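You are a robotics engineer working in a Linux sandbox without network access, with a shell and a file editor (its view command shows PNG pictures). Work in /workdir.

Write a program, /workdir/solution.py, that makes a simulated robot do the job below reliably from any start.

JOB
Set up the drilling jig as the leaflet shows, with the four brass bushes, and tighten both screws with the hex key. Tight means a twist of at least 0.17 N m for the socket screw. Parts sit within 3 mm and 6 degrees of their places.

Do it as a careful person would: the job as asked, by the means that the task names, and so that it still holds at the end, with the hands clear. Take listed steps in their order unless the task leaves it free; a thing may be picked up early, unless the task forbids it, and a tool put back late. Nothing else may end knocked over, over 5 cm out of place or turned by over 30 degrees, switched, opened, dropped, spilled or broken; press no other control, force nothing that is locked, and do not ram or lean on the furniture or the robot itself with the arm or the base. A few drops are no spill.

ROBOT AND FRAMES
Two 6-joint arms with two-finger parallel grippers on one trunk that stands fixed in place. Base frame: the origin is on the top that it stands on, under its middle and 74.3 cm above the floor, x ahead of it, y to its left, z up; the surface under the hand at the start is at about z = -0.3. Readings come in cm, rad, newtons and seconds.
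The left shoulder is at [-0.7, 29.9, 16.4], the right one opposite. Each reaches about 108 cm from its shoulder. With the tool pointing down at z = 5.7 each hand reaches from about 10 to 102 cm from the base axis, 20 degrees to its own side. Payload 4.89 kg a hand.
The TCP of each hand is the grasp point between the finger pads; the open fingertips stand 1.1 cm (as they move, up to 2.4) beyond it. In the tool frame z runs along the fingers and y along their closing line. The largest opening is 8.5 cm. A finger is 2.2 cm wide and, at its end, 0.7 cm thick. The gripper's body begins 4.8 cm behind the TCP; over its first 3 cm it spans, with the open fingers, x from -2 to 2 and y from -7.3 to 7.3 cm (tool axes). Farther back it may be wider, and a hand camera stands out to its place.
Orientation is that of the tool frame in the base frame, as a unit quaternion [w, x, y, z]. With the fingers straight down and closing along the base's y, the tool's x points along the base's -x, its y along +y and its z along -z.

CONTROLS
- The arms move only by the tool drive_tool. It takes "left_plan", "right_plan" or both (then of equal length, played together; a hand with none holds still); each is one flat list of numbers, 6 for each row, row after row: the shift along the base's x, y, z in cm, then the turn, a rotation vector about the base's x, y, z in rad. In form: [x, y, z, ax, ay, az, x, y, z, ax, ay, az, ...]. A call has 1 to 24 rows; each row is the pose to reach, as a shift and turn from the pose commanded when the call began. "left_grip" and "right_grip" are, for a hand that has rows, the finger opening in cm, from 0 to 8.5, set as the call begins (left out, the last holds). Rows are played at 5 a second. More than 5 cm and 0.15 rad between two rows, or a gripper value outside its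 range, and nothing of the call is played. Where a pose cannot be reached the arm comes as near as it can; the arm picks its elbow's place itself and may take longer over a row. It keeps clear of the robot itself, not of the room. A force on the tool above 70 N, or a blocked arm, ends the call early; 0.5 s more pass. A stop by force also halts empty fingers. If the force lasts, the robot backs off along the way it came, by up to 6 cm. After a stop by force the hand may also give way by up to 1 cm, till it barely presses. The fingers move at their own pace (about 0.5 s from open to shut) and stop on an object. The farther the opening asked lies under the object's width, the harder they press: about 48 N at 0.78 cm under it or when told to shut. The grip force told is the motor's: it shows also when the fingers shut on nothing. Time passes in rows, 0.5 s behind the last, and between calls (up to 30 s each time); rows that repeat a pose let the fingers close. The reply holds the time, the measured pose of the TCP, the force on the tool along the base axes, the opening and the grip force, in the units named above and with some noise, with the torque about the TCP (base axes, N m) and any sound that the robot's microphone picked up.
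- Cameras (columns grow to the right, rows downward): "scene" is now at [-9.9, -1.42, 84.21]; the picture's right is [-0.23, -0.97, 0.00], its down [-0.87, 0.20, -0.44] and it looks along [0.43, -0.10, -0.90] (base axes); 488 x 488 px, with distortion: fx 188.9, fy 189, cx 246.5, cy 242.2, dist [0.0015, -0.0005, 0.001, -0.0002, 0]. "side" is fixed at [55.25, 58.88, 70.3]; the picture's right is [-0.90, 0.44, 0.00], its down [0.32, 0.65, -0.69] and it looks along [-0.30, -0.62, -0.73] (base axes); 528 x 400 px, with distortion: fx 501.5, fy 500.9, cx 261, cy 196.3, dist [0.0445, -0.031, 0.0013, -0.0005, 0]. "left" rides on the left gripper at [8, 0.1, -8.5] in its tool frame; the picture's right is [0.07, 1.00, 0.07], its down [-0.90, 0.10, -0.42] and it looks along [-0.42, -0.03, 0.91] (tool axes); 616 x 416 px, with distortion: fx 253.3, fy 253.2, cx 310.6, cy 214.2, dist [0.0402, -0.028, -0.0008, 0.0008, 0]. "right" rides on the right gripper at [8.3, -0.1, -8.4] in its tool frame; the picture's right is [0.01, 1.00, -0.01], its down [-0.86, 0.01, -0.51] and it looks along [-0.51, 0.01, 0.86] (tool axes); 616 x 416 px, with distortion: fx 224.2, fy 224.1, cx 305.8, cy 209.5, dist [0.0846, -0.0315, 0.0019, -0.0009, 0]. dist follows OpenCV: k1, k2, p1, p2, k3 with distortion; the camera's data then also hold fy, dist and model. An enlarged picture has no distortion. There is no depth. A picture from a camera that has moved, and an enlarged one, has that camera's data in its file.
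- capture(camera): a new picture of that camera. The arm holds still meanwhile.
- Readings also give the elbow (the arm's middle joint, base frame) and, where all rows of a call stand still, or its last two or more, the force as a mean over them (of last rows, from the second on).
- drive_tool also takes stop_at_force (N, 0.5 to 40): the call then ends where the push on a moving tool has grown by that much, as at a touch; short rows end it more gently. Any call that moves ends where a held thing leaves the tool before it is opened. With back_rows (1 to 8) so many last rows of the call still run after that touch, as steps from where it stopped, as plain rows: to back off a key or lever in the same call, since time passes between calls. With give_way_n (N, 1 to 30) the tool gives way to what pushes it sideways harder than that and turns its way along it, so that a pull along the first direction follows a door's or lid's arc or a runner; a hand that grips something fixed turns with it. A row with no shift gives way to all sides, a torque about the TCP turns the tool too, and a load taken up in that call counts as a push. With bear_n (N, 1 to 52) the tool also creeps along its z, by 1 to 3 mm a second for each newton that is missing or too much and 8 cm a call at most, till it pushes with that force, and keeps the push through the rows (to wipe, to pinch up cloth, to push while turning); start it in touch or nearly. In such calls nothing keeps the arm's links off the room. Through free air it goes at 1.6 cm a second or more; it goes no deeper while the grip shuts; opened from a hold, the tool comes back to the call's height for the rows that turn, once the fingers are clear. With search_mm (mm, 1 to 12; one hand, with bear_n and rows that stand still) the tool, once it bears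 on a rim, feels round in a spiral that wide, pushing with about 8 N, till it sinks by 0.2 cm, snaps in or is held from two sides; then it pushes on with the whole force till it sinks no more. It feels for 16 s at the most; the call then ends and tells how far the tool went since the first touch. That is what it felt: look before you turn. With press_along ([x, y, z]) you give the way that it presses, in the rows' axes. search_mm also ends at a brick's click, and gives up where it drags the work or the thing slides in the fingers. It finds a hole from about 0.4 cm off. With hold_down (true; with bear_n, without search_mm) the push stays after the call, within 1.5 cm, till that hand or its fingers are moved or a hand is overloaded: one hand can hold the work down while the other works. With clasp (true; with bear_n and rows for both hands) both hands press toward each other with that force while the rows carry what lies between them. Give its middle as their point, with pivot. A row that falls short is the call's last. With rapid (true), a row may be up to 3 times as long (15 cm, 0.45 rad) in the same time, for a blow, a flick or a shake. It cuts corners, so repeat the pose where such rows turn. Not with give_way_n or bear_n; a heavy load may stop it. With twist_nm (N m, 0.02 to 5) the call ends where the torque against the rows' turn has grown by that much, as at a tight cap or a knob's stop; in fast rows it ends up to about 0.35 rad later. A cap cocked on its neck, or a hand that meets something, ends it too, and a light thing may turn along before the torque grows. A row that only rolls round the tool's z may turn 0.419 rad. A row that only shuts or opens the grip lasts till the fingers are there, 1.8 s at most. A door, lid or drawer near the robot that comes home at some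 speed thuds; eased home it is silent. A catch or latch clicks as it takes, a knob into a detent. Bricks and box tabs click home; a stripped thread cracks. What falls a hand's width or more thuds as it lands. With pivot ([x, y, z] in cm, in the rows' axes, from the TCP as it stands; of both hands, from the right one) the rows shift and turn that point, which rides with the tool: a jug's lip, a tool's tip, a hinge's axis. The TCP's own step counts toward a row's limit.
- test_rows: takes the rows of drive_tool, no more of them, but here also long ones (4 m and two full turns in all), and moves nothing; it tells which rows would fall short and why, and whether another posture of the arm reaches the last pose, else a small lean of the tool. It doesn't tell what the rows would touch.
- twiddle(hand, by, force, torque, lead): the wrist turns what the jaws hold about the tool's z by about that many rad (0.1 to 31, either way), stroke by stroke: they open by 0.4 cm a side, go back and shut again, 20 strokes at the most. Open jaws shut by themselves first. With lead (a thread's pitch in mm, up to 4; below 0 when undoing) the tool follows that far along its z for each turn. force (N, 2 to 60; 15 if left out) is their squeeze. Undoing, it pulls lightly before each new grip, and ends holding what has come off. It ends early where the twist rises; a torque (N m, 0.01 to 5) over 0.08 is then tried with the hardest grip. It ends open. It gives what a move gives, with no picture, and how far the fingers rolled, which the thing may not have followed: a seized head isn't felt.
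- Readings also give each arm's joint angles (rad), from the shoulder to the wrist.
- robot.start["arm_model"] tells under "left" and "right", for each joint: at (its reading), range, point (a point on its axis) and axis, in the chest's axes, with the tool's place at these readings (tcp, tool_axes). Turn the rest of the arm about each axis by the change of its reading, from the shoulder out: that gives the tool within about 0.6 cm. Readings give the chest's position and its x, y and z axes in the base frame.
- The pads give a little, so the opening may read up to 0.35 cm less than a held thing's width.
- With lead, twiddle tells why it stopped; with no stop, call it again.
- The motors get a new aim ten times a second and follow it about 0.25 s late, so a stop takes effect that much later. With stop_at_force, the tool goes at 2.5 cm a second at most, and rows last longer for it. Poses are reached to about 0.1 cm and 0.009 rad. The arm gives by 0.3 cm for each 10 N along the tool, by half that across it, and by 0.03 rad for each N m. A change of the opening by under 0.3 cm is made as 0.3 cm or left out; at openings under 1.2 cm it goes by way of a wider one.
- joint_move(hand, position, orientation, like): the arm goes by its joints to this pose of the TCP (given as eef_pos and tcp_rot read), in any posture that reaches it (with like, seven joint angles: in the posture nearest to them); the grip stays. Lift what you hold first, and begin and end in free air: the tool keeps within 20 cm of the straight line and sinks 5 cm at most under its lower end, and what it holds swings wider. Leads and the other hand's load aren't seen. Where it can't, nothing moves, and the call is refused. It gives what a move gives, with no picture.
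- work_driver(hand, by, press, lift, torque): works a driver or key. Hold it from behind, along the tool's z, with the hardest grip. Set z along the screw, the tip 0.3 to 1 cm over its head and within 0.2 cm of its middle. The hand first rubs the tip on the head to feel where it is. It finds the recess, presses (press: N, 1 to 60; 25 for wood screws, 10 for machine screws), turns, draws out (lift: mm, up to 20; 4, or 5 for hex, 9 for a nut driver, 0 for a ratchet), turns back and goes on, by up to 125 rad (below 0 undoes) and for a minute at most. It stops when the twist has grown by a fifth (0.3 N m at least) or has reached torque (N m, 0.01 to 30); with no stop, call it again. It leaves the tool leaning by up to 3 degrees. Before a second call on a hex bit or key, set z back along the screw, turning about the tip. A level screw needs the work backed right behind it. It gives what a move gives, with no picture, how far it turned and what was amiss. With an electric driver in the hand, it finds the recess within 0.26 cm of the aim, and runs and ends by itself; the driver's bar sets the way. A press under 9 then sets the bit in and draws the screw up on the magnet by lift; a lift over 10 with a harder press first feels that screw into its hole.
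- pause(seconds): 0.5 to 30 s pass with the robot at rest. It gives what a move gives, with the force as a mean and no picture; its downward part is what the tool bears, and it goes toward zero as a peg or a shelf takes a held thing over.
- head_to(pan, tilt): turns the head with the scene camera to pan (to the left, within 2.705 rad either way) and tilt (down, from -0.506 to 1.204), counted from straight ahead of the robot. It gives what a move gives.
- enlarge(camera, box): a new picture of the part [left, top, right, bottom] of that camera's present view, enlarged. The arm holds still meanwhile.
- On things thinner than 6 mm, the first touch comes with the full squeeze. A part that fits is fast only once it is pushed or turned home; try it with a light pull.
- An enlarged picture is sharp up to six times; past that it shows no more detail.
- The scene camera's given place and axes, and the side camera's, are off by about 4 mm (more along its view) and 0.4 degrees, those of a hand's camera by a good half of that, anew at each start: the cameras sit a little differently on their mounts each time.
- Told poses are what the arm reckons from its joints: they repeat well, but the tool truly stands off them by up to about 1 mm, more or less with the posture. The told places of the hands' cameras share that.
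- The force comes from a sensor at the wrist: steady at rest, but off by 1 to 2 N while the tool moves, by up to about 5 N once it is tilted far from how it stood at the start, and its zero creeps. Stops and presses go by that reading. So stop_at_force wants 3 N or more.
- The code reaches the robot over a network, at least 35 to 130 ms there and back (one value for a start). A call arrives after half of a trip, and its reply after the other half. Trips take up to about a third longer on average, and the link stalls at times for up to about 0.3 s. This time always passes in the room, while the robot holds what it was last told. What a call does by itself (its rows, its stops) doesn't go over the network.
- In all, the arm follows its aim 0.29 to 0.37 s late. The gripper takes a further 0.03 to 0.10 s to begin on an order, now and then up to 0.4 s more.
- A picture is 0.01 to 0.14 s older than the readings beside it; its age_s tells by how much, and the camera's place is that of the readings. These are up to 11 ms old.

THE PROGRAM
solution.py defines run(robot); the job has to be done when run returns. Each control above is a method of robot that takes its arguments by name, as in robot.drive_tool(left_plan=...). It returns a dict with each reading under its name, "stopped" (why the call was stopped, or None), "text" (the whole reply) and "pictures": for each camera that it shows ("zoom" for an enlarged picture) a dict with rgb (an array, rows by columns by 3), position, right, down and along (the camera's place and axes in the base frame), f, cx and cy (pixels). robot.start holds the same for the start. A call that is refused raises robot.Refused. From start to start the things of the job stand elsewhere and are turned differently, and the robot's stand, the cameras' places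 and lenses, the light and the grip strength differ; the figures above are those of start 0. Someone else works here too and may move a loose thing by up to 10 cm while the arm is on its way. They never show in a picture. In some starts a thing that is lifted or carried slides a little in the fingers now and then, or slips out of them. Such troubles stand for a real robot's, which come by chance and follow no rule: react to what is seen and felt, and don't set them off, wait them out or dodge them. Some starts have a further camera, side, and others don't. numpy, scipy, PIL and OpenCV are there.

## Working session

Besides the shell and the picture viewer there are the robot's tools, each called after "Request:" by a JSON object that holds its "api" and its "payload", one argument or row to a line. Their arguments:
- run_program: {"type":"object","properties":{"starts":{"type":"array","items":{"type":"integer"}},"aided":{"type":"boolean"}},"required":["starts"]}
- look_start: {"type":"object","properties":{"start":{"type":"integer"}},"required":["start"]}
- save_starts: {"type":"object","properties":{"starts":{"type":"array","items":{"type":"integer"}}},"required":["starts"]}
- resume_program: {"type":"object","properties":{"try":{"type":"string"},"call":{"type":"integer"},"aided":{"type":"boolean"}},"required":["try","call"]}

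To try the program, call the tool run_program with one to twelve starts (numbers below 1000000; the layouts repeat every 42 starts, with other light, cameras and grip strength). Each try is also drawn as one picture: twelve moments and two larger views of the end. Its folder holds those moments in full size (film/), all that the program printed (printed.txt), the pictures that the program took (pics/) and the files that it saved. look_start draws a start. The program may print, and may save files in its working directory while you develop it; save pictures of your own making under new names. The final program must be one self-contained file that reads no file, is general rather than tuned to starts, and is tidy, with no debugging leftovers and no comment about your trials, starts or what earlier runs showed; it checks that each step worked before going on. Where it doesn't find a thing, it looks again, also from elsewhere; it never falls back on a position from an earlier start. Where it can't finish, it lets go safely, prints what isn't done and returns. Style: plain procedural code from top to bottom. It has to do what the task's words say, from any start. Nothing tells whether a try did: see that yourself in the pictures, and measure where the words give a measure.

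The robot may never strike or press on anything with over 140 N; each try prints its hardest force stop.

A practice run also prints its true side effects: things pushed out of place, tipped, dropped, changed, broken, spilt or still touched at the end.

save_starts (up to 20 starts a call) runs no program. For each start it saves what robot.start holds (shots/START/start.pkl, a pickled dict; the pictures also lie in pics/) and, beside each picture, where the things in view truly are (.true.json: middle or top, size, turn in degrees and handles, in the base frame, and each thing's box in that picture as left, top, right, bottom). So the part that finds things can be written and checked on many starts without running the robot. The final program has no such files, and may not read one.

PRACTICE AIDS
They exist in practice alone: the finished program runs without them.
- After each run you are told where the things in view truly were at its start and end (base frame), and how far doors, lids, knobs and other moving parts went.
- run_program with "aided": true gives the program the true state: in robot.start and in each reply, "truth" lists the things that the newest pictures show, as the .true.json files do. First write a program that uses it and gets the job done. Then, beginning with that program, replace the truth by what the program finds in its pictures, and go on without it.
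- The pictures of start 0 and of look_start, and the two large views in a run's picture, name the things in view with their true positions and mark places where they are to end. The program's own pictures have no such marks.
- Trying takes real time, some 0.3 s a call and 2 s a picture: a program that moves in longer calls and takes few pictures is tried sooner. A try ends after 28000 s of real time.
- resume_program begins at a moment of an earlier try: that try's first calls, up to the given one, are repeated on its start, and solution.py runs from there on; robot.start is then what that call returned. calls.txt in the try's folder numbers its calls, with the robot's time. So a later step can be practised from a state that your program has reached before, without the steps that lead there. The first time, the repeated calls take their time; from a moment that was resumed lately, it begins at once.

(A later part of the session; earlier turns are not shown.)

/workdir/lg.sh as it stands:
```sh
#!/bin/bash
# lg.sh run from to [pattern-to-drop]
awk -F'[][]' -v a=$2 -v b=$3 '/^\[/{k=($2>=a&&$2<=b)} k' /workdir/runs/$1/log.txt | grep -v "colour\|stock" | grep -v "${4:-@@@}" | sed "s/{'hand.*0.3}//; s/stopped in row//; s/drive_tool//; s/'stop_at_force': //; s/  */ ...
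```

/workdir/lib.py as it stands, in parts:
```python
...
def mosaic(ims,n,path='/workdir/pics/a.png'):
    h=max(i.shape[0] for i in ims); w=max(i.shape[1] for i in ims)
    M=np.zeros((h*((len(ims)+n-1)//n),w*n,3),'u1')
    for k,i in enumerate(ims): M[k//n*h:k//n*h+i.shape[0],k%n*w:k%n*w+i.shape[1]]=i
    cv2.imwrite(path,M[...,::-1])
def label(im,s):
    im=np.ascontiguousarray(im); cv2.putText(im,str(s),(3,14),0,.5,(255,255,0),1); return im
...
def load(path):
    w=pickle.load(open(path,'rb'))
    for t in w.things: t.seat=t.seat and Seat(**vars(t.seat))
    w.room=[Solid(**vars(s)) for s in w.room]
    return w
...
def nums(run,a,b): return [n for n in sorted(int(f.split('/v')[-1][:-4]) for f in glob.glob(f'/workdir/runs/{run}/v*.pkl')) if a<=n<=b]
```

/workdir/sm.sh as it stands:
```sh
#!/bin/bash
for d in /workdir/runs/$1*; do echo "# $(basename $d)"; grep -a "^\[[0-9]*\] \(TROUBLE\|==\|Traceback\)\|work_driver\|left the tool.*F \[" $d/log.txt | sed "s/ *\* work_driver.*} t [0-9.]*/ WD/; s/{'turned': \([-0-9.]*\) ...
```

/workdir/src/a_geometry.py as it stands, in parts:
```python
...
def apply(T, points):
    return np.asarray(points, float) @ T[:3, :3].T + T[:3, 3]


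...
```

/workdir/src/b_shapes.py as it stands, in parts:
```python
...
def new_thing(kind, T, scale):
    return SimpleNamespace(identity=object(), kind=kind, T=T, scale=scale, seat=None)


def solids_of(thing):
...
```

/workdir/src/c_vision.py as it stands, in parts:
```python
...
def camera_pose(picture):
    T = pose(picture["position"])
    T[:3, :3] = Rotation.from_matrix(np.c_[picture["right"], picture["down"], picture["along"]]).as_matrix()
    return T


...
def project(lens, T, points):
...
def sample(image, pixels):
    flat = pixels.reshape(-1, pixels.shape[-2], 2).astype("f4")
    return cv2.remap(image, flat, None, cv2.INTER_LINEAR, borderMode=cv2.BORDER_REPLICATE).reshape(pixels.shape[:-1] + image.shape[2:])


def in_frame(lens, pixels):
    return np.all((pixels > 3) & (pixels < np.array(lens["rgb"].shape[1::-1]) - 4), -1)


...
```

Request:
{"api": "run_program", "payload": {
  "starts": [16,18,19,20,21,22,23,24,25,26,27,28],
  "aided": true
}}

```text
start 16: the program ran to its end; ended at 1039 s after 606 calls; force stops 0; side effects: none; picture: runs/042_start16/film.png
truly, at the start (base frame, cm): jig fence middle [17.2, 25.8, 0.4], turned -3.0 degrees; side stop middle [22.2, 8.1, 0.5], turned -46.0 degrees; bush plate middle [52.0, 21.8, 0.3], turned 92.0 degrees; brass bush middle [31.5, -26.3, 3.5], turned -63.0 degrees; brass bush middle [31.8, -30.0, 3.5], turned -20.0 degrees; brass bush middle [32.0, -33.7, 3.5], turned -28.0 degrees; brass bush middle [32.3, -37.4, 3.5], turned 39.0 degrees; socket screw middle [40.9, -5.7, 0.2], turned 180.0 degrees; socket screw middle [22.8, -25.7, 0.2], turned 154.0 degrees; leaflet middle [60.4, -14.8, 12.8], turned -81.0 degrees; hex key middle [42.4, -28.4, 5.3], turned -86.0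 degrees; black bush middle [36.4, -29.7, 3.5], turned -86.0 degrees; bush holder middle [37.0, -31.5, 1.6], turned -86.0 degrees; black bush middle [36.1, -26.0, 3.5], turned -86.0 degrees
truly, at the end (base frame, cm): jig fence middle [37.7, -8.4, 2.1], turned -84.0 degrees; side stop middle [29.9, -1.7, 2.2], turned 97.0 degrees; bush plate middle [36.6, -8.6, 3.3], turned -84.0 degrees; brass bush middle [34.7, -6.0, 3.9], turned 44.0 degrees; brass bush middle [35.3, -11.4, 3.9], turned 148.0 degrees; brass bush middle [34.5, -3.5, 3.9], turned 109.0 degrees; brass bush middle [35.6, -14.0, 3.9], turned 133.0 degrees; socket screw middle [37.9, -10.4, 2.6], turned -34.0 degrees; socket screw middle [37.4, -6.4, 2.6], turned 105.0 degrees
The jig is set up and both screws are tight.

start 18: the program ran to its end; ended at 900 s after 538 calls; force stops 0; side effects: none; picture: runs/042_start18/film.png
truly, at the start (base frame, cm): jig fence middle [25.4, 30.8, 0.6], turned 13.0 degrees; side stop middle [24.2, 14.6, 0.7], turned -64.0 degrees; bush plate middle [48.2, 27.8, 0.5], turned -21.0 degrees; brass bush middle [29.4, -27.2, 3.7], turned 58.0 degrees; brass bush middle [29.8, -30.9, 3.7], turned -108.0 degrees; brass bush middle [30.2, -34.6, 3.7], turned -170.0 degrees; brass bush middle [30.5, -38.3, 3.7], turned -120.0 degrees; socket screw middle [21.8, -16.5, 0.4], turned 173.0 degrees; socket screw middle [17.9, -31.7, 0.4], turned 177.0 degrees; hex key middle [40.4, -28.9, 5.5], turned -85.0 degrees; leaflet middle [56.6, -5.0, 13.4], turned -95.0 degrees; black bush middle [34.5, -30.4, 3.7], turned -85.0 degrees; bush holder middle [35.1, -32.3, 1.8], turned -85.0 degrees; black bush middle [34.1, -26.7, 3.7], turned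 -85.0 degrees
truly, at the end (base frame, cm): jig fence middle [34.8, -1.6, 2.3], turned -85.0 degrees; side stop middle [27.1, 5.2, 2.4], turned 95.0 degrees; bush plate middle [33.7, -1.7, 3.5], turned -85.0 degrees; brass bush middle [31.8, 0.9, 4.1], turned 72.0 degrees; brass bush middle [32.4, -4.7, 4.1], turned -63.0 degrees; brass bush middle [31.6, 3.4, 4.1], turned 130.0 degrees; brass bush middle [32.5, -7.1, 4.1], turned -105.0 degrees; socket screw middle [34.6, 0.4, 2.8], turned -104.0 degrees; socket screw middle [35.0, -3.7, 2.8], turned -171.0 degrees
The jig is set up and both screws are tight.

start 19: the program ran to its end; ended at 926 s after 568 calls; force stops 0; side effects: none; picture: runs/042_start19/film.png
truly, at the start (base frame, cm): jig fence middle [29.4, 34.8, 0.7], turned -126.0 degrees; side stop middle [26.3, 47.3, 0.7], turned -19.0 degrees; bush plate middle [47.8, 42.2, 0.6], turned 66.0 degrees; brass bush middle [19.7, -15.8, 3.7], turned 58.0 degrees; brass bush middle [19.4, -19.5, 3.7], turned 32.0 degrees; brass bush middle [19.1, -23.2, 3.7], turned 30.0 degrees; brass bush middle [18.8, -26.9, 3.7], turned -6.0 degrees; socket screw middle [16.6, 5.4, 0.5], turned 92.0 degrees; socket screw middle [41.3, -16.8, 0.5], turned -44.0 degrees; leaflet middle [55.6, 10.2, 12.7], turned -93.0 degrees; hex key middle [30.0, -19.4, 5.6], turned -95.0 degrees; black bush middle [24.3, -16.2, 3.7], turned -95.0 degrees; black bush middle [24.0, -19.9, 3.7], turned -95.0 degrees; bush holder middle [24.3, -21.7, 1.9], turned -95.0 degrees
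truly, at the end (base frame, cm): jig fence middle [35.6, 8.9, 2.3], turned 92.0 degrees; side stop middle [28.4, 15.9, 2.4], turned 92.0 degrees; bush plate middle [34.5, 8.8, 3.5], turned -88.0 degrees; brass bush middle [32.7, 11.5, 4.1], turned 155.0 degrees; brass bush middle [33.0, 6.0, 4.1], turned 160.0 degrees; brass bush middle [32.7, 13.9, 4.1], turned 51.0 degrees; brass bush middle [33.1, 3.5, 4.1], turned 106.0 degrees; socket screw middle [35.5, 10.8, 2.9], turned -100.0 degrees; socket screw middle [35.7, 6.8, 2.9], turned -170.0 degrees
The jig is set up and both screws are tight.

start 20: the program ran to its end; ended at 1118 s after 678 calls; force stops 0; side effects: none; picture: runs/042_start20/film.png
truly, at the start (base frame, cm): jig fence middle [51.2, 32.4, 0.2], turned -50.0 degrees; side stop middle [17.8, 16.2, 0.3], turned -154.0 degrees; bush plate middle [25.9, 32.9, 0.1], turned -76.0 degrees; brass bush middle [20.1, -19.9, 3.7], turned -72.0 degrees; brass bush middle [19.8, -24.1, 3.7], turned 28.0 degrees; brass bush middle [19.4, -28.3, 3.7], turned 169.0 degrees; brass bush middle [19.1, -32.5, 3.7], turned 16.0 degrees; socket screw middle [40.8, -40.5, 0.0], turned 47.0 degrees; socket screw middle [7.7, -22.1, 0.0], turned 81.0 degrees; leaflet middle [50.6, -10.0, 12.9], turned -82.0 degrees; hex key middle [31.9, -24.0, 5.8], turned -94.0 degrees; black bush middle [25.3, -20.3, 3.7], turned -94.0 degrees; black bush middle [25.0, -24.5, 3.7], turned -94.0 degrees; bush holder middle [25.4, -26.6, 1.6], turned -94.0 degrees
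truly, at the end (base frame, cm): jig fence middle [32.6, -1.4, 2.1], turned 87.0 degrees; side stop middle [25.2, 7.4, 2.2], turned -93.0 degrees; bush plate middle [31.4, -1.3, 3.4], turned -94.0 degrees; brass bush middle [29.8, 1.8, 4.1], turned -116.0 degrees; brass bush middle [29.4, -4.3, 4.1], turned -107.0 degrees; brass bush middle [30.0, 4.7, 4.1], turned -56.0 degrees; brass bush middle [29.2, -7.1, 4.1], turned -59.0 degrees; socket screw middle [32.7, 0.9, 2.7], turned 137.0 degrees; socket screw middle [32.5, -3.7, 2.7], turned -162.0 degrees
The jig is set up and both screws are tight.

start 21: the program ran to its end; ended at 967 s after 565 calls; force stops 0; side effects: none; picture: runs/042_start21/film.png
truly, at the start (base frame, cm): jig fence middle [37.3, -18.7, 0.2], turned -87.0 degrees; side stop middle [19.9, -36.8, 0.3], turned 87.0 degrees; bush plate middle [26.2, -4.3, 0.1], turned -120.0 degrees; brass bush middle [15.2, -64.3, 3.7], turned -13.0 degrees; brass bush middle [16.4, -68.2, 3.7], turned 23.0 degrees; brass bush middle [17.6, -72.2, 3.7], turned 12.0 degrees; brass bush middle [18.8, -76.1, 3.7], turned 5.0 degrees; socket screw middle [41.0, -61.6, 0.0], turned 44.0 degrees; socket screw middle [20.8, -45.8, 0.0], turned 110.0 degrees; hex key middle [27.4, -63.7, 5.7], turned -73.0 degrees; cabinet leg middle [34.7, 20.7, 5.3], turned -88.0 degrees; black bush middle [21.3, -66.7, 3.7], turned -73.0 degrees; cabinet leg middle [25.3, 20.4, 5.3], turned -88.0 degrees; bush holder middle [22.4, -68.5, 1.5], turned -73.0 degrees; black bush middle [20.1, -62.7, 3.7], turned -73.0 degrees; cabinet leg middle [34.5, 30.1, 5.3], turned -88.0 degrees
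truly, at the end (base frame, cm): jig fence middle [35.8, -40.7, 2.1], turned -88.0 degrees; side stop middle [27.8, -32.5, 2.2], turned -88.0 degrees; bush plate middle [34.5, -40.7, 3.4], turned -89.0 degrees; brass bush middle [32.7, -37.7, 4.1], turned 61.0 degrees; brass bush middle [32.9, -43.8, 4.1], turned 113.0 degrees; brass bush middle [32.7, -34.9, 4.1], turned 116.0 degrees; brass bush middle [32.9, -46.6, 4.1], turned -41.0 degrees; socket screw middle [35.9, -42.9, 2.7], turned 51.0 degrees; socket screw middle [35.7, -38.3, 2.7], turned -125.0 degrees
The jig is set up and both screws are tight.

start 22: the program ran to its end; ended at 1056 s after 604 calls; force stops 0; side effects: none; picture: runs/042_start22/film.png
truly, at the start (base frame, cm): jig fence middle [32.9, -27.7, -0.3], turned -117.0 degrees; side stop middle [12.2, -69.8, -0.2], turned -80.0 degrees; bush plate middle [15.4, -21.3, -0.4], turned -106.0 degrees; brass bush middle [20.8, -79.1, 3.0], turned 78.0 degrees; brass bush middle [21.5, -83.0, 3.0], turned 46.0 degrees; brass bush middle [22.1, -86.8, 3.0], turned 54.0 degrees; brass bush middle [22.8, -90.7, 3.0], turned -107.0 degrees; socket screw middle [7.7, -98.5, -0.5], turned -163.0 degrees; socket screw middle [0.7, -80.6, -0.5], turned -175.0 degrees; hex key middle [32.5, -80.1, 4.9], turned -81.0 degrees; cabinet leg middle [33.6, 3.2, 4.4], turned -93.0 degrees; black bush middle [26.3, -82.2, 3.0], turned -81.0 degrees; leaflet middle [59.5, 9.2, 12.4], turned -93.0 degrees; bush holder middle [27.2, -84.0, 1.0], turned -81.0 degrees; black bush middle [25.7, -78.3, 3.0], turned -81.0 degrees; cabinet leg middle [34.0, 11.8, 4.4], turned -93.0 degrees
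truly, at the end (base frame, cm): jig fence middle [30.1, -58.4, 1.5], turned 87.0 degrees; side stop middle [23.2, -50.2, 1.6], turned 87.0 degrees; bush plate middle [28.9, -58.4, 2.7], turned -93.0 degrees; brass bush middle [27.4, -55.4, 3.4], turned -173.0 degrees; brass bush middle [27.2, -61.3, 3.4], turned -55.0 degrees; brass bush middle [27.5, -52.8, 3.4], turned 101.0 degrees; brass bush middle [27.0, -63.9, 3.4], turned 153.0 degrees; socket screw middle [30.0, -60.6, 2.0], turned 135.0 degrees; socket screw middle [30.2, -56.3, 2.0], turned 101.0 degrees
The jig is set up and both screws are tight.

start 23: the program ran to its end; ended at 1133 s after 631 calls; force stops 0; side effects: none; picture: runs/042_start23/film.png
truly, at the start (base frame, cm): jig fence middle [41.1, 30.5, 0.2], turned 167.0 degrees; side stop middle [19.1, -13.6, 0.3], turned 11.0 degrees; bush plate middle [14.9, 18.6, 0.1], turned 24.0 degrees; brass bush middle [22.1, -22.9, 3.6], turned 97.0 degrees; brass bush middle [22.5, -26.8, 3.6], turned -159.0 degrees; brass bush middle [22.9, -30.8, 3.6], turned 58.0 degrees; brass bush middle [23.4, -34.8, 3.6], turned 149.0 degrees; socket screw middle [24.0, -42.4, 0.0], turned -57.0 degrees; socket screw middle [39.1, -18.3, 0.0], turned -110.0 degrees; hex key middle [33.8, -24.6, 5.5], turned -84.0 degrees; leaflet middle [53.1, -3.6, 12.4], turned -90.0 degrees; black bush middle [27.5, -26.3, 3.6], turned -84.0 degrees; bush holder middle [28.2, -28.2, 1.5], turned -84.0 degrees; black bush middle [27.0, -22.3, 3.6], turned -84.0 degrees
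truly, at the end (base frame, cm): jig fence middle [35.2, -0.4, 2.0], turned 92.0 degrees; side stop middle [27.4, 7.2, 2.1], turned 93.0 degrees; bush plate middle [34.0, -0.5, 3.3], turned -88.0 degrees; brass bush middle [32.2, 2.4, 4.0], turned -162.0 degrees; brass bush middle [32.4, -3.5, 4.0], turned -133.0 degrees; brass bush middle [32.1, 5.2, 4.0], turned -83.0 degrees; brass bush middle [32.5, -6.2, 4.0], turned 144.0 degrees; socket screw middle [35.1, 1.7, 2.6], turned -62.0 degrees; socket screw middle [35.3, -2.7, 2.6], turned -77.0 degrees
The jig is set up and both screws are tight.

start 24: the program ran to its end; ended at 815 s after 510 calls; force stops 0; side effects: none; picture: runs/042_start24/film.png
truly, at the start (base frame, cm): jig fence middle [12.7, 16.8, 0.7], turned -179.0 degrees; side stop middle [41.2, -1.0, 0.8], turned 164.0 degrees; bush plate middle [15.4, 29.2, 0.6], turned 3.0 degrees; brass bush middle [28.2, -16.7, 4.3], turned 72.0 degrees; brass bush middle [28.5, -21.1, 4.3], turned -82.0 degrees; brass bush middle [28.8, -25.4, 4.3], turned -123.0 degrees; brass bush middle [29.2, -29.7, 4.3], turned -72.0 degrees; socket screw middle [14.5, -15.1, 0.5], turned -81.0 degrees; socket screw middle [6.8, -9.0, 0.5], turned 153.0 degrees; leaflet middle [58.6, 5.7, 13.1], turned -84.0 degrees; hex key middle [40.8, -19.0, 6.4], turned -86.0 degrees; black bush middle [33.9, -20.6, 4.3], turned -86.0 degrees; bush holder middle [34.6, -22.7, 2.1], turned -86.0 degrees
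truly, at the end (base frame, cm): jig fence middle [35.3, 2.3, 2.6], turned -86.0 degrees; side stop middle [26.5, 10.3, 2.7], turned 94.0 degrees; bush plate middle [34.0, 2.2, 4.0], turned -85.0 degrees; brass bush middle [32.0, 5.2, 4.7], turned 178.0 degrees; brass bush middle [32.5, -1.1, 4.7], turned 39.0 degrees; brass bush middle [31.7, 8.2, 4.7], turned -49.0 degrees; brass bush middle [32.7, -4.0, 4.7], turned 33.0 degrees; socket screw middle [35.1, 4.7, 3.3], turned -145.0 degrees; socket screw middle [35.5, -0.1, 3.3], turned -25.0 degrees
The jig is set up and both screws are tight.

start 25: the program ran to its end; ended at 896 s after 544 calls; force stops 0; side effects: none; picture: runs/042_start25/film.png
truly, at the start (base frame, cm): jig fence middle [47.5, 32.1, 0.2], turned 69.0 degrees; side stop middle [40.1, 10.4, 0.3], turned -156.0 degrees; bush plate middle [19.4, 24.6, 0.1], turned -74.0 degrees; brass bush middle [23.6, -26.1, 3.5], turned 101.0 degrees; brass bush middle [23.5, -30.1, 3.5], turned -172.0 degrees; brass bush middle [23.3, -34.0, 3.5], turned -77.0 degrees; brass bush middle [23.2, -37.9, 3.5], turned -174.0 degrees; socket screw middle [22.2, -45.9, 0.0], turned -136.0 degrees; socket screw middle [22.5, -10.8, 0.0], turned -172.0 degrees; hex key middle [34.8, -29.6, 5.4], turned -92.0 degrees; leaflet middle [55.0, -5.7, 12.7], turned -100.0 degrees; black bush middle [28.4, -30.3, 3.5], turned -92.0 degrees; black bush middle [28.6, -26.3, 3.5], turned -92.0 degrees; bush holder middle [28.8, -32.3, 1.5], turned -92.0 degrees
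truly, at the end (base frame, cm): jig fence middle [35.2, -8.6, 2.0], turned 85.0 degrees; side stop middle [28.5, -0.1, 2.1], turned -95.0 degrees; bush plate middle [34.1, -8.6, 3.2], turned -95.0 degrees; brass bush middle [32.7, -5.5, 3.9], turned -156.0 degrees; brass bush middle [32.2, -11.3, 3.9], turned -55.0 degrees; brass bush middle [32.9, -2.9, 3.9], turned -155.0 degrees; brass bush middle [31.9, -14.0, 3.9], turned 80.0 degrees; socket screw middle [35.0, -10.8, 2.6], turned -162.0 degrees; socket screw middle [35.4, -6.5, 2.6], turned 166.0 degrees
The jig is set up and both screws are tight.

start 26: the program ran to its end; ended at 1017 s after 598 calls; force stops 0; side effects: none; picture: runs/042_start26/film.png
truly, at the start (base frame, cm): jig fence middle [27.3, 27.9, 0.2], turned 88.0 degrees; side stop middle [2.8, 24.5, 0.3], turned 30.0 degrees; bush plate middle [22.3, 44.9, 0.1], turned -12.0 degrees; brass bush middle [29.9, -21.2, 3.7], turned -12.0 degrees; brass bush middle [28.7, -25.2, 3.7], turned 89.0 degrees; brass bush middle [27.5, -29.1, 3.7], turned -56.0 degrees; brass bush middle [26.2, -33.1, 3.7], turned 133.0 degrees; socket screw middle [6.9, -19.0, 0.0], turned 117.0 degrees; socket screw middle [17.3, -32.5, 0.0], turned -107.0 degrees; hex key middle [40.3, -27.7, 5.7], turned -107.0 degrees; leaflet middle [54.8, 9.0, 12.3], turned -77.0 degrees; black bush middle [33.6, -26.7, 3.7], turned -107.0 degrees; black bush middle [34.8, -22.8, 3.7], turned -107.0 degrees; bush holder middle [33.5, -28.8, 1.5], turned -107.0 degrees
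truly, at the end (base frame, cm): jig fence middle [32.7, 1.6, 2.1], turned 92.0 degrees; side stop middle [24.7, 9.5, 2.2], turned 92.0 degrees; bush plate middle [31.5, 1.5, 3.4], turned -88.0 degrees; brass bush middle [29.6, 4.5, 4.1], turned 128.0 degrees; brass bush middle [29.9, -1.7, 4.1], turned 4.0 degrees; brass bush middle [29.5, 7.2, 4.1], turned -85.0 degrees; brass bush middle [30.0, -4.4, 4.1], turned -178.0 degrees; socket screw middle [32.6, 3.8, 2.7], turned 68.0 degrees; socket screw middle [32.8, -0.7, 2.7], turned -61.0 degrees
The jig is set up and both screws are tight.

start 27: the program ran to its end; ended at 1255 s after 728 calls; force stops 0; side effects: none; picture: runs/042_start27/film.png
truly, at the start (base frame, cm): jig fence middle [22.8, 15.1, 0.7], turned 119.0 degrees; side stop middle [16.7, 0.6, 0.8], turned 109.0 degrees; bush plate middle [40.0, 13.7, 0.6], turned 65.0 degrees; brass bush middle [27.3, -33.4, 4.0], turned 120.0 degrees; brass bush middle [27.8, -37.4, 4.0], turned 8.0 degrees; brass bush middle [28.3, -41.4, 4.0], turned 103.0 degrees; brass bush middle [28.9, -45.4, 4.0], turned -61.0 degrees; socket screw middle [15.4, -55.3, 0.5], turned -94.0 degrees; socket screw middle [22.4, -24.7, 0.5], turned 166.0 degrees; leaflet middle [59.7, -14.7, 12.9], turned -94.0 degrees; hex key middle [39.2, -34.9, 6.0], turned -83.0 degrees; black bush middle [32.3, -32.7, 4.0], turned -83.0 degrees; black bush middle [32.8, -36.7, 4.0], turned -83.0 degrees; bush holder middle [33.6, -38.7, 2.0], turned -83.0 degrees
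truly, at the end (base frame, cm): jig fence middle [35.6, -14.8, 2.5], turned -91.0 degrees; side stop middle [28.2, -6.6, 2.6], turned -91.0 degrees; bush plate middle [34.4, -14.8, 3.8], turned -91.0 degrees; brass bush middle [32.8, -11.8, 4.4], turned 20.0 degrees; brass bush middle [32.7, -17.8, 4.4], turned -60.0 degrees; brass bush middle [32.9, -9.1, 4.4], turned -130.0 degrees; brass bush middle [32.6, -20.4, 4.4], turned 65.0 degrees; socket screw middle [35.5, -17.0, 3.1], turned 73.0 degrees; socket screw middle [35.6, -12.6, 3.1], turned -27.0 degrees
The jig is set up and both screws are tight.

start 28: the program ran to its end; ended at 1380 s after 795 calls; force stops 0; side effects: none; picture: runs/042_start28/film.png
truly, at the start (base frame, cm): jig fence middle [28.8, 29.3, 0.7], turned 92.0 degrees; side stop middle [19.2, 19.6, 0.8], turned 159.0 degrees; bush plate middle [36.6, 26.1, 0.6], turned 81.0 degrees; brass bush middle [20.6, -26.7, 4.3], turned -81.0 degrees; brass bush middle [21.2, -30.9, 4.3], turned 10.0 degrees; brass bush middle [21.9, -35.1, 4.3], turned 28.0 degrees; brass bush middle [22.5, -39.3, 4.3], turned 171.0 degrees; socket screw middle [41.9, -7.2, 0.5], turned -15.0 degrees; socket screw middle [30.7, -19.9, 0.5], turned 78.0 degrees; leaflet middle [58.1, -9.1, 12.6], turned -77.0 degrees; hex key middle [33.2, -28.0, 6.4], turned -81.0 degrees; black bush middle [26.5, -30.1, 4.3], turned -81.0 degrees; bush holder middle [27.4, -32.1, 2.1], turned -81.0 degrees; black bush middle [25.9, -25.9, 4.3], turned -81.0 degrees
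truly, at the end (base frame, cm): jig fence middle [35.5, -3.2, 2.7], turned 93.0 degrees; side stop middle [27.1, 4.9, 2.8], turned -87.0 degrees; bush plate middle [34.2, -3.2, 4.1], turned -87.0 degrees; brass bush middle [32.3, -0.2, 4.7], turned -132.0 degrees; brass bush middle [32.6, -6.5, 4.7], turned 109.0 degrees; brass bush middle [32.1, 2.7, 4.7], turned 154.0 degrees; brass bush middle [32.7, -9.4, 4.7], turned -75.0 degrees; socket screw middle [35.4, -0.9, 3.3], turned -21.0 degrees; socket screw middle [35.7, -5.6, 3.3], turned 86.0 degrees
The jig is set up and both screws are tight.
```

```bash
cd /workdir; ./sm.sh 042
```

```text
# 042_start16
51: fence;111: plate;144: screw;209: screw;272: tighten;306: WD 9.442;328: WD TIGHT 3.91;339: tighten;362: WD 8.063;384: WD NOREC 4.887;438: put_key_back;586: check_over;

# 042_start18
47: fence;107: plate;136: screw;201: screw;234: tighten;266: WD 1.571;292: WD 10.315;316: WD TIGHT 0.035;324: tighten;347: WD 10.297;373: WD TIGHT 1.466;384: put_key_back;518: check_over;

# 042_start19
45: fence;49: ! no clear way for the arm;134: plate;163: screw;223: screw;243: SLIP;243: ! the held thing left the tool; the commanded pose is;281: tighten;313: WD 5.236;335: WD TIGHT 9.18;345: tighten;366: WD 9.634;390: WD TIGHT 2.112;400: put_key_back;548: check_over;

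# 042_start20
45: fence;137: plate;142: ! no clear way for the arm;144: ! no clear way for the arm;174: screw;188: ! the fingers missed the screw;258: screw;320: tighten;352: WD 6.964;376: WD TIGHT 6.021;387: tighten;408: WD 6.44;433: ! the key lies askew in the fingers;495: WD TIGHT 4.067;506: put_key_back;658: check_over;

# 042_start21
54: fence;146: plate;175: screw;235: screw;274: tighten;306: WD 11.205;330: WD TIGHT 4.032;341: tighten;362: WD 7.33;388: WD TIGHT 1.99;399: put_key_back;545: check_over;

# 042_start22
56: fence;118: plate;177: screw;180: ! the screw is not where it was seen;242: screw;248: ! no clear way for the arm;254: ! the screw is not where it was seen;320: tighten;354: WD 10.856;378: WD TIGHT 7.557;389: tighten;410: WD 10.14;434: WD TIGHT 9.215;444: put_key_back;584: check_over;

# 042_start23
45: fence;101: plate;130: screw;226: screw;259: tighten;291: WD 13.701;313: WD TIGHT 9.39;324: tighten;345: WD 3.491;369: WD NOREC 0.0;447: WD TIGHT 3.229;457: put_key_back;512: ! the bush is not seen in its place;611: check_over;

# 042_start24
45: fence;101: plate;160: screw;195: screw;228: tighten;260: WD 10.123;284: WD TIGHT 3.77;295: tighten;316: WD 10.297;340: WD TIGHT 0.035;350: put_key_back;490: check_over;

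# 042_start25
45: fence;99: plate;126: screw;150: ! there is no way to grasp the screw;184: screw;217: tighten;249: WD 10.804;273: WD TIGHT 5.498;284: tighten;305: WD 9.966;329: WD TIGHT 6.789;340: put_key_back;524: check_over;

# 042_start26
45: fence;133: plate;162: screw;224: screw;257: tighten;291: WD 11.205;313: WD TIGHT 0.803;321: tighten;344: WD 4.189;366: WD NOREC 0.0;436: put_key_back;578: check_over;

# 042_start27
49: fence;64: SLIP;64: ! the held thing left the tool; the commanded pose is ;133: plate;162: screw;244: screw;247: ! the screw is not where it was seen;290: ! no clear way for the arm;308: ! no clear way for the arm;376: tighten;408: WD 11.205;432: WD 8.203;456: WD TIGHT 0.035;465: tighten;486: WD 9.46;510: WD TIGHT 4.206;521: put_key_back;663: ! the bush is not seen in its place;671: check_over;708: check_over;

# 042_start28
49: fence;89: SLIP;89: ! the held thing left the tool; the commanded pose is ;107: ! the fingers missed the stop;145: plate;174: screw;212: screw;267: SLIP;267: ! the held thing left the tool; the commanded pose is;329: tighten;363: WD 4.189;385: WD NOREC 0.0;465: WD TIGHT 6.894;476: tighten;499: WD 9.25;520: ! the key lies askew in the fingers;580: WD 3.84;602: WD 10.315;624: WD TIGHT 1.134;633: put_key_back;775: check_over;
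```

View /workdir/runs/042_start28/film.png

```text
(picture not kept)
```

```bash
cd /workdir && cat > t2.py <<'E'
from lib import *
ims=[]
for d in sorted(glob.glob('runs/042*')):
    run=d[5:]; best=None
    for n in nums(run,0,999)[::2]:
        D=pickle.load(open(f'{d}/v{n:03d}.pkl','rb')); T=camera_pose(D['lens'])@D['mount']
        jig=[t for t in D['things'] if t[0]=='jig'][0]
        L=min([t for t in D['things'] if t[0]=='leaflet'],key=lambda t:norm(t[1][:3,3]-jig[1][:3,3]))
        B=solids_of(new_thing(*L[:3]))[0]; g=apply(B.T,np.array([(x,0,z) for x in np.linspace(-1,1,7) for z in np.linspace(-1,.8,5)])*B.half)
        s=(in_frame(D['lens'],project(D['lens'],T,g))&((g-T[:3,3])@T[:3,2]>5)).mean()
        if not best or s>best[0]: best=s,D,T,B
    s,D,T,B=best; u,v=np.meshgrid(np.linspace(-1,1,480),np.linspace(1,-1,340))
    ims.append(label(sample(D['lens']['rgb'],project(D['lens'],T,apply(B.T,np.dstack([u,0*u,v])*B.half))),run))
mosaic(ims,4)
E
python3 t2.py; ls pics | head -40
```

```text
a.png
sc0.png
sc1.png
sc2.png
sc3.png
top0.png
top1.png
```

View /workdir/pics/a.png

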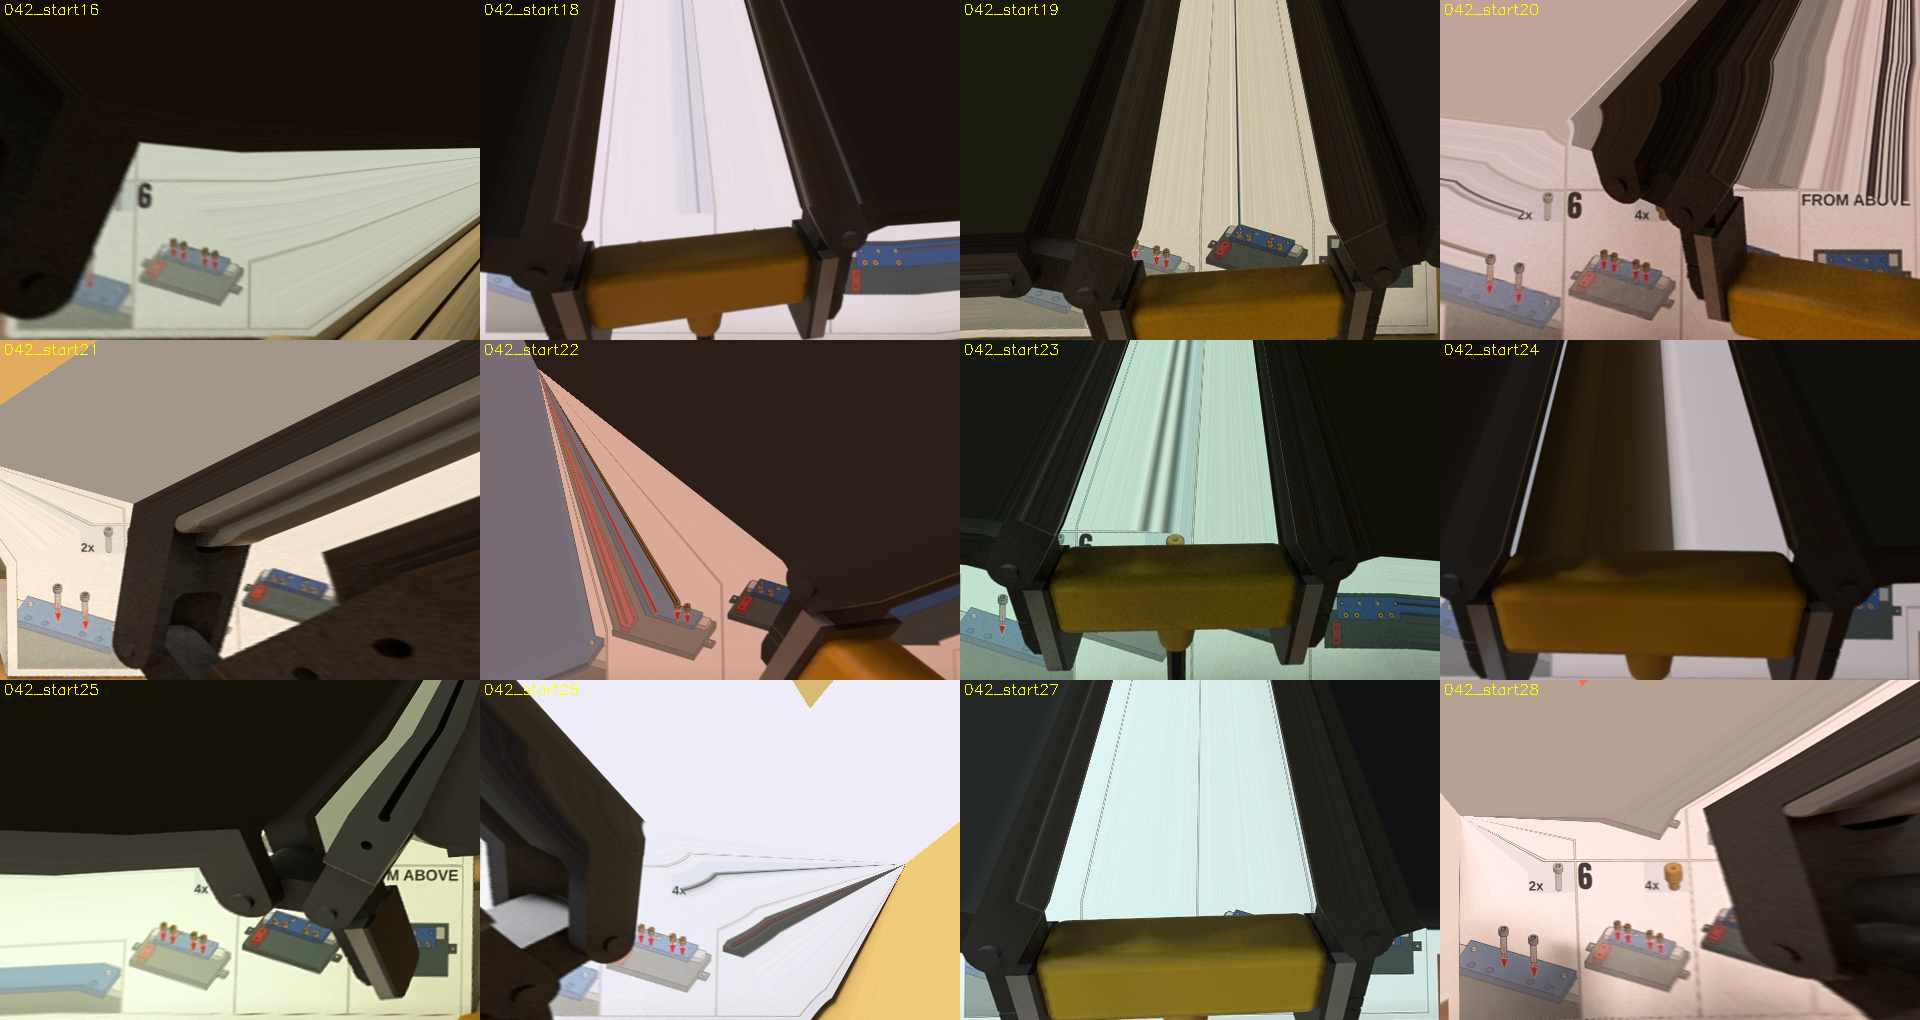

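```bash
cd /workdir && cat > t2.py <<'E'
from lib import *
ims=[]
for d in sorted(glob.glob('runs/042*')+glob.glob('runs/040*'))[2:]:
    w=load(sorted(glob.glob(f'{d}/w*.pkl'),key=lambda p:int(p.split('/w')[-1][:-4]))[0])
    L=min([t for t in w.things if t.kind=='leaflet'],key=lambda t:norm(t.T[:3,3]-w.jig.T[:3,3])); B=solids_of(L)[0]
    u,v=np.meshgrid(np.linspace(-1,1,360),np.linspace(1,-1,255)); o=w.overview
    ims.append(label(sample(o.lens['rgb'],project(o.lens,o.T,apply(B.T,np.dstack([u,0*u,v])*B.half))),d[14:]))
mosaic(ims,5)
E
python3 t2.py
```

```text
(no output)
```

View /workdir/pics/a.png

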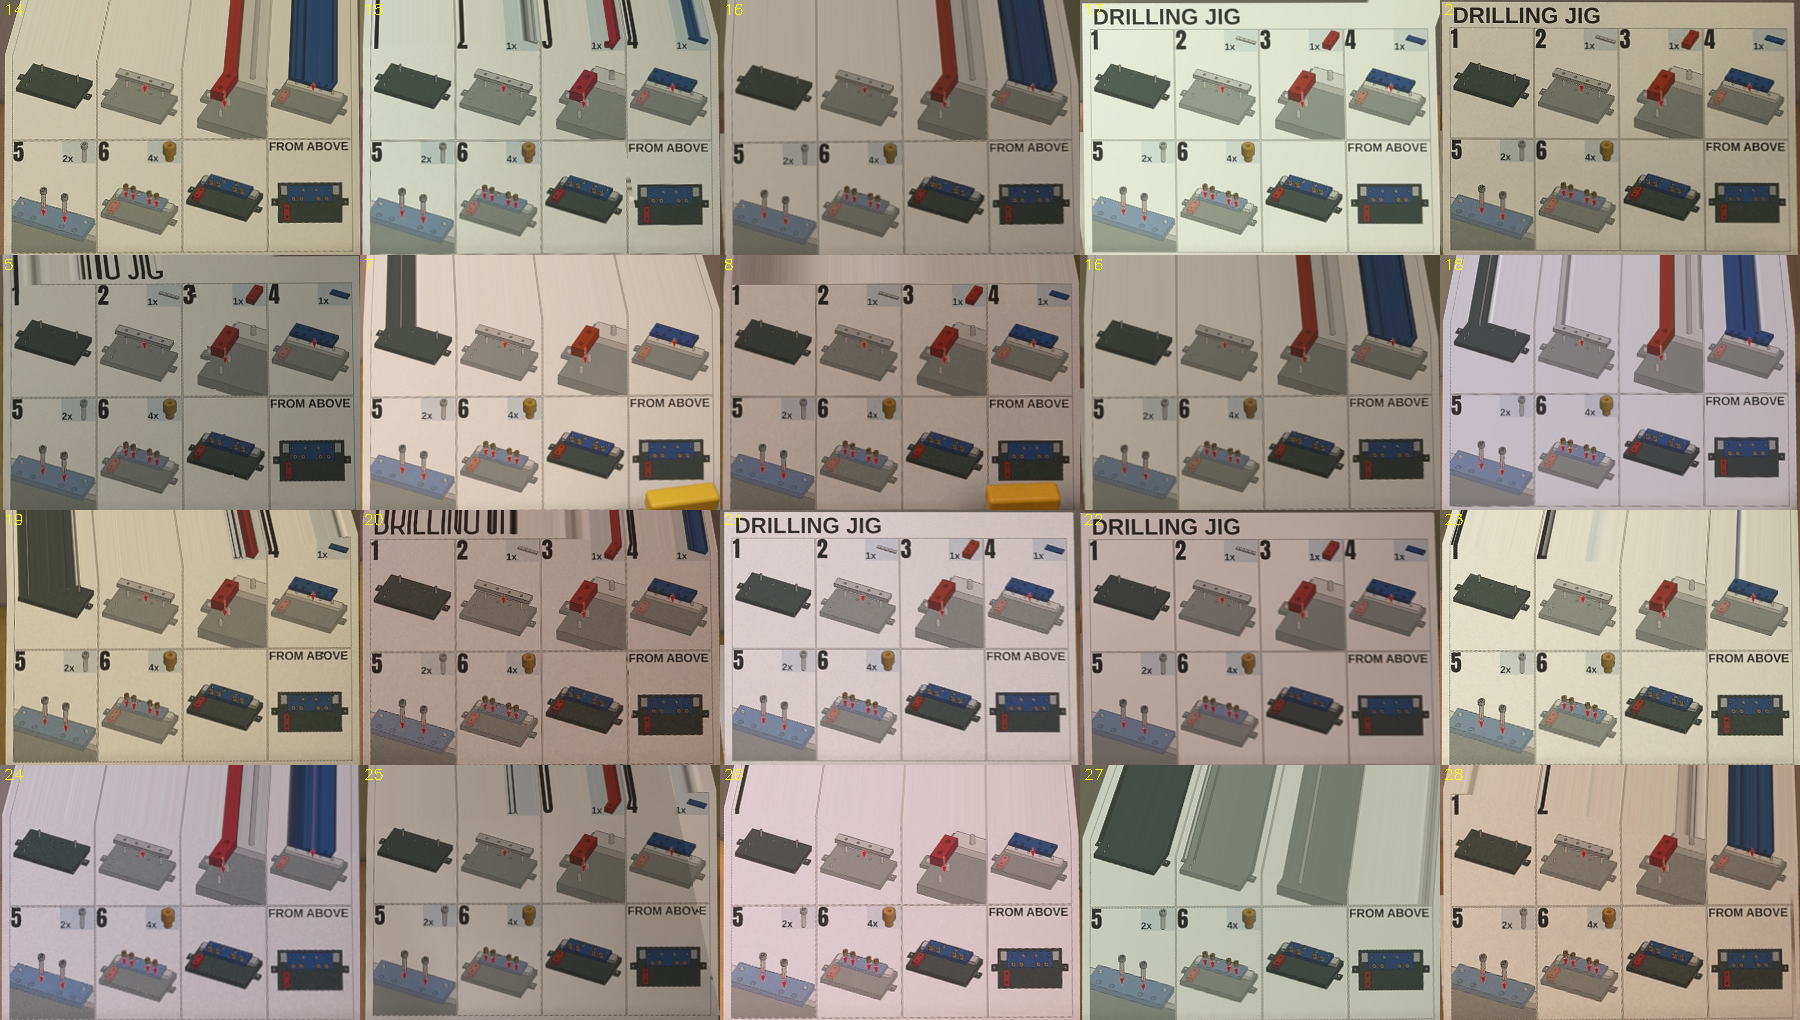

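```bash
cd /workdir && export W=150; ./lg.sh 042_start19 45 52; echo; ./lg.sh 042_start20 137 148; ./lg.sh 042_start20 177 200 "find"; echo; ./lg.sh 042_start22 177 196; ./lg.sh 042_start22 243 275 find
```

```text
[45] == install fence
[45] grasp <fence [29.13 34.68 0.58] yaw -126.3 tilt 0.0 m0.80 s1.00> plan(right 1.06 1.46 zin[ 0. 0. -1.])
[49] pick <fence [29.13 34.68 0.58] yaw -126.3 tilt 0.0 m0.80 s1.00> [seat(jig,[35.54 8.87 2.25])] TROUBLE no clear way for the arm
[49] install fence seat(jig,[35.54 8.87 2.25]) TROUBLE no clear way for the arm
[49] TROUBLE no clear way for the arm
[50] free_hand -> None
[50] grasp <fence [29.13 34.68 0.58] yaw -126.3 tilt 0.0 m0.80 s1.00> plan(right 0.27 0.67 zin[ 0. 0. -1.])

[137] confirm <stop [25.17 7.44 2.19] yaw -93.4 tilt 0.0 m0.96 s0.88> [-0.02 0.04 -0.03 0. 0. 0. ]
[137] put left seat(jig,[25.2 7.4 2.22]) -> None
[137] install stop seat(jig,[25.2 7.4 2.22]) -> <stop [25.17 7.44 2.19] yaw -93.4 tilt 0.0 m0.99 s1.00>
[137] == install plate
[137] grasp <plate [25.94 32.98 0.06] yaw -76.0 tilt 0.0 m0.98 s1.00> plan(right 1.06 1.12 zin[ 0. 0. -1.])
[142] pick <plate [25.94 32.98 0.06] yaw -76.0 tilt 0.0 m0.98 s1.00> [seat(jig,[31.28 -1.42 3.49])] TROUBLE no clear way for the arm
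[142] install plate seat(jig,[31.28 -1.42 3.49]) TROUBLE no clear way for the arm
[142] TROUBLE no clear way for the arm
[143] free_hand -> None
[143] grasp <plate [25.94 32.98 0.06] yaw -76.0 tilt 0.0 m0.98 s1.00> plan(right 0.26 0.31 zin[ 0. 0. -1.])
[144] pick <plate [25.94 32.98 0.06] yaw -76.0 tilt 0.0 m0.98 s1.00> [seat(jig,[31.28 -1.42 3.49])] TROUBLE no clear way for the arm
[144] install plate seat(jig,[31.28 -1.42 3.49]) TROUBLE no clear way for the arm
[144] TROUBLE no clear way for the arm
[145] free_hand -> None
[145] grasp <plate [25.94 32.98 0.06] yaw -76.0 tilt 0.0 m0.98 s1.00> plan(right 0.24 0.30 zin[ 0. 0. -1.])
[177] examine <screw [ 40.74 -40.48 -0.02] yaw -131.5 tilt 84.2 m0.61 s1.00> -> <screw [ 40.74 -40.48 -0.02] yaw -131.5 tilt 84.2 m0.61 s1.00>
[177] grasp <screw [ 40.74 -40.48 -0.02] yaw -131.5 tilt 84.2 m0.61 s1.00> plan(right 1.30 4.07 zin[ 0.92 0. -0.39])
[182] inspect <screw [ 40.81 -40.47 0.02] yaw -133.2 tilt 84.2 m0.72 s1.00> 0.62
[186] deeper -0.2878938761568768
[188] forget <screw [ 40.81 -40.47 0.02] yaw -133.2 tilt 84.2 m0.61 s1.00> -> None
[188] pick <screw [ 40.81 -40.47 0.02] yaw -133.2 tilt 84.2 m0.61 s1.00> [seat(plate,[32.73 0.9 4.48])] TROUBLE the fingers missed the screw
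[188] install screw seat(plate,[32.73 0.9 3.11]) TROUBLE the fingers missed the screw
[188] TROUBLE the fingers missed the screw
[190] free_hand -> None
[199] examine <screw [ 44.28 -45.1 -0.03] yaw -63.9 tilt 84.2 m0.56 s1.00> -> <screw [ 44.28 -45.1 -0.03] yaw -63.9 tilt 84.2 m0.56 s1.00>
[199] search_by_hand screw 5 -> <screw [ 44.28 -45.1 -0.03] yaw -63.9 tilt 84.2 m0.56 s1.00>

[177] confirm <plate [ 28.92 -58.36 2.72] yaw -92.6 tilt 0.0 m0.98 s0.94> [0.08 0.01 0.04 0. 0. 0. ]
[177] put left seat(jig,[ 28.84 -58.37 2.68]) -> None
[177] install plate seat(jig,[ 28.84 -58.37 2.68]) -> <plate [ 28.92 -58.36 2.72] yaw -92.6 tilt 0.0 m0.99 s1.00>
[177] == install screw
[180] find screw [ 14.57 -32.57 -0.52] [3 3] [<screw [ 14.57 -32.57 -0.52] yaw -21.4 tilt 84.2 m0.35 s1.00>] -> []
[180] forget <screw [ 14.57 -32.57 -0.52] yaw -21.4 tilt 84.2 m0.35 s1.00> -> None
[180] examine <screw [ 14.57 -32.57 -0.52] yaw -21.4 tilt 84.2 m0.35 s1.00> TROUBLE the screw is not where it was seen
[180] install screw seat(plate,[ 30.2 -56.26 2.42]) TROUBLE the screw is not where it was seen
[180] TROUBLE the screw is not where it was seen
[181] free_hand -> None
[184] find screw [ 18.08 -30.04 -0.52] [26 26] -> [<screw [ 20.26 -48.68 1.21] yaw 82.7 tilt 84.2 m0.43 s0.92> <screw [ 13.97 -32.61 -0.52] yaw -0.9 t
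[185] find screw [ 20.26 -48.68 1.21] [3 3] -> [<screw [ 20.25 -48.64 1.21] yaw 85.6 tilt 84.2 m0.41 s0.90>]
[186] find screw [ 13.97 -32.61 -0.52] [3 3] -> []
[187] find screw [ 8.49 -17.54 -0.52] [3 3] -> []
[190] find screw [ 20.25 -48.64 1.21] [3 3] [<screw [ 20.25 -48.64 1.21] yaw 85.6 tilt 84.2 m0.41 s0.90>] -> []
[190] forget <screw [ 20.25 -48.64 1.21] yaw 85.6 tilt 84.2 m0.41 s0.90> -> None
[190] examine <screw [ 20.25 -48.64 1.21] yaw 85.6 tilt 84.2 m0.41 s0.90> TROUBLE the screw is not where it was seen
[193] find screw [ 14.66 -36.99 -0.52] [26 26] -> [<screw [ 20.22 -48.45 1.21] yaw 83.2 tilt 84.2 m0.49 s0.96> <screw [ 13.91 -32.62 -0.52] yaw -0.5 t
[194] find screw [ 20.22 -48.45 1.21] [3 3] -> [<screw [ 21.91 -47.34 1.21] yaw 175.4 tilt 84.2 m0.48 s1.00>]
[195] find screw [ 13.91 -32.62 -0.52] [3 3] -> []
[248] examine <screw [ 6.14 -32.78 -0.52] yaw -10.9 tilt 84.2 m0.29 s1.00> TROUBLE no clear way for the arm
[248] install screw seat(plate,[ 29.89 -60.6 2.42]) TROUBLE no clear way for the arm
[248] TROUBLE no clear way for the arm
[249] free_hand -> None
[254] forget <screw [ 6.14 -32.78 -0.52] yaw -10.9 tilt 84.2 m0.29 s1.00> -> None
[254] examine <screw [ 6.14 -32.78 -0.52] yaw -10.9 tilt 84.2 m0.29 s1.00> TROUBLE the screw is not where it was seen
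[254] install screw seat(plate,[ 29.89 -60.6 2.42]) TROUBLE the screw is not where it was seen
[254] TROUBLE the screw is not where it was seen
[255] free_hand -> None
[265] forget <screw [-3.57 -3.83 -0.52] yaw -45.6 tilt 84.2 m0.38 s1.00> -> None
[265] examine <screw [-3.57 -3.83 -0.52] yaw -45.6 tilt 84.2 m0.38 s1.00> TROUBLE the screw is not where it was seen
[268] forget <screw [ -2.33 -32.9 -0.52] yaw 178.4 tilt 84.2 m0.42 s1.00> -> None
[268] examine <screw [ -2.33 -32.9 -0.52] yaw 178.4 tilt 84.2 m0.42 s1.00> TROUBLE the screw is not where it was seen
[274] forget <screw [ 24.1 -49.35 1.21] yaw 0.5 tilt 84.2 m0.49 s0.67> -> None
[274] examine <screw [ 24.1 -49.35 1.21] yaw 0.5 tilt 84.2 m0.49 s0.67> TROUBLE no hand can look at the screw
```

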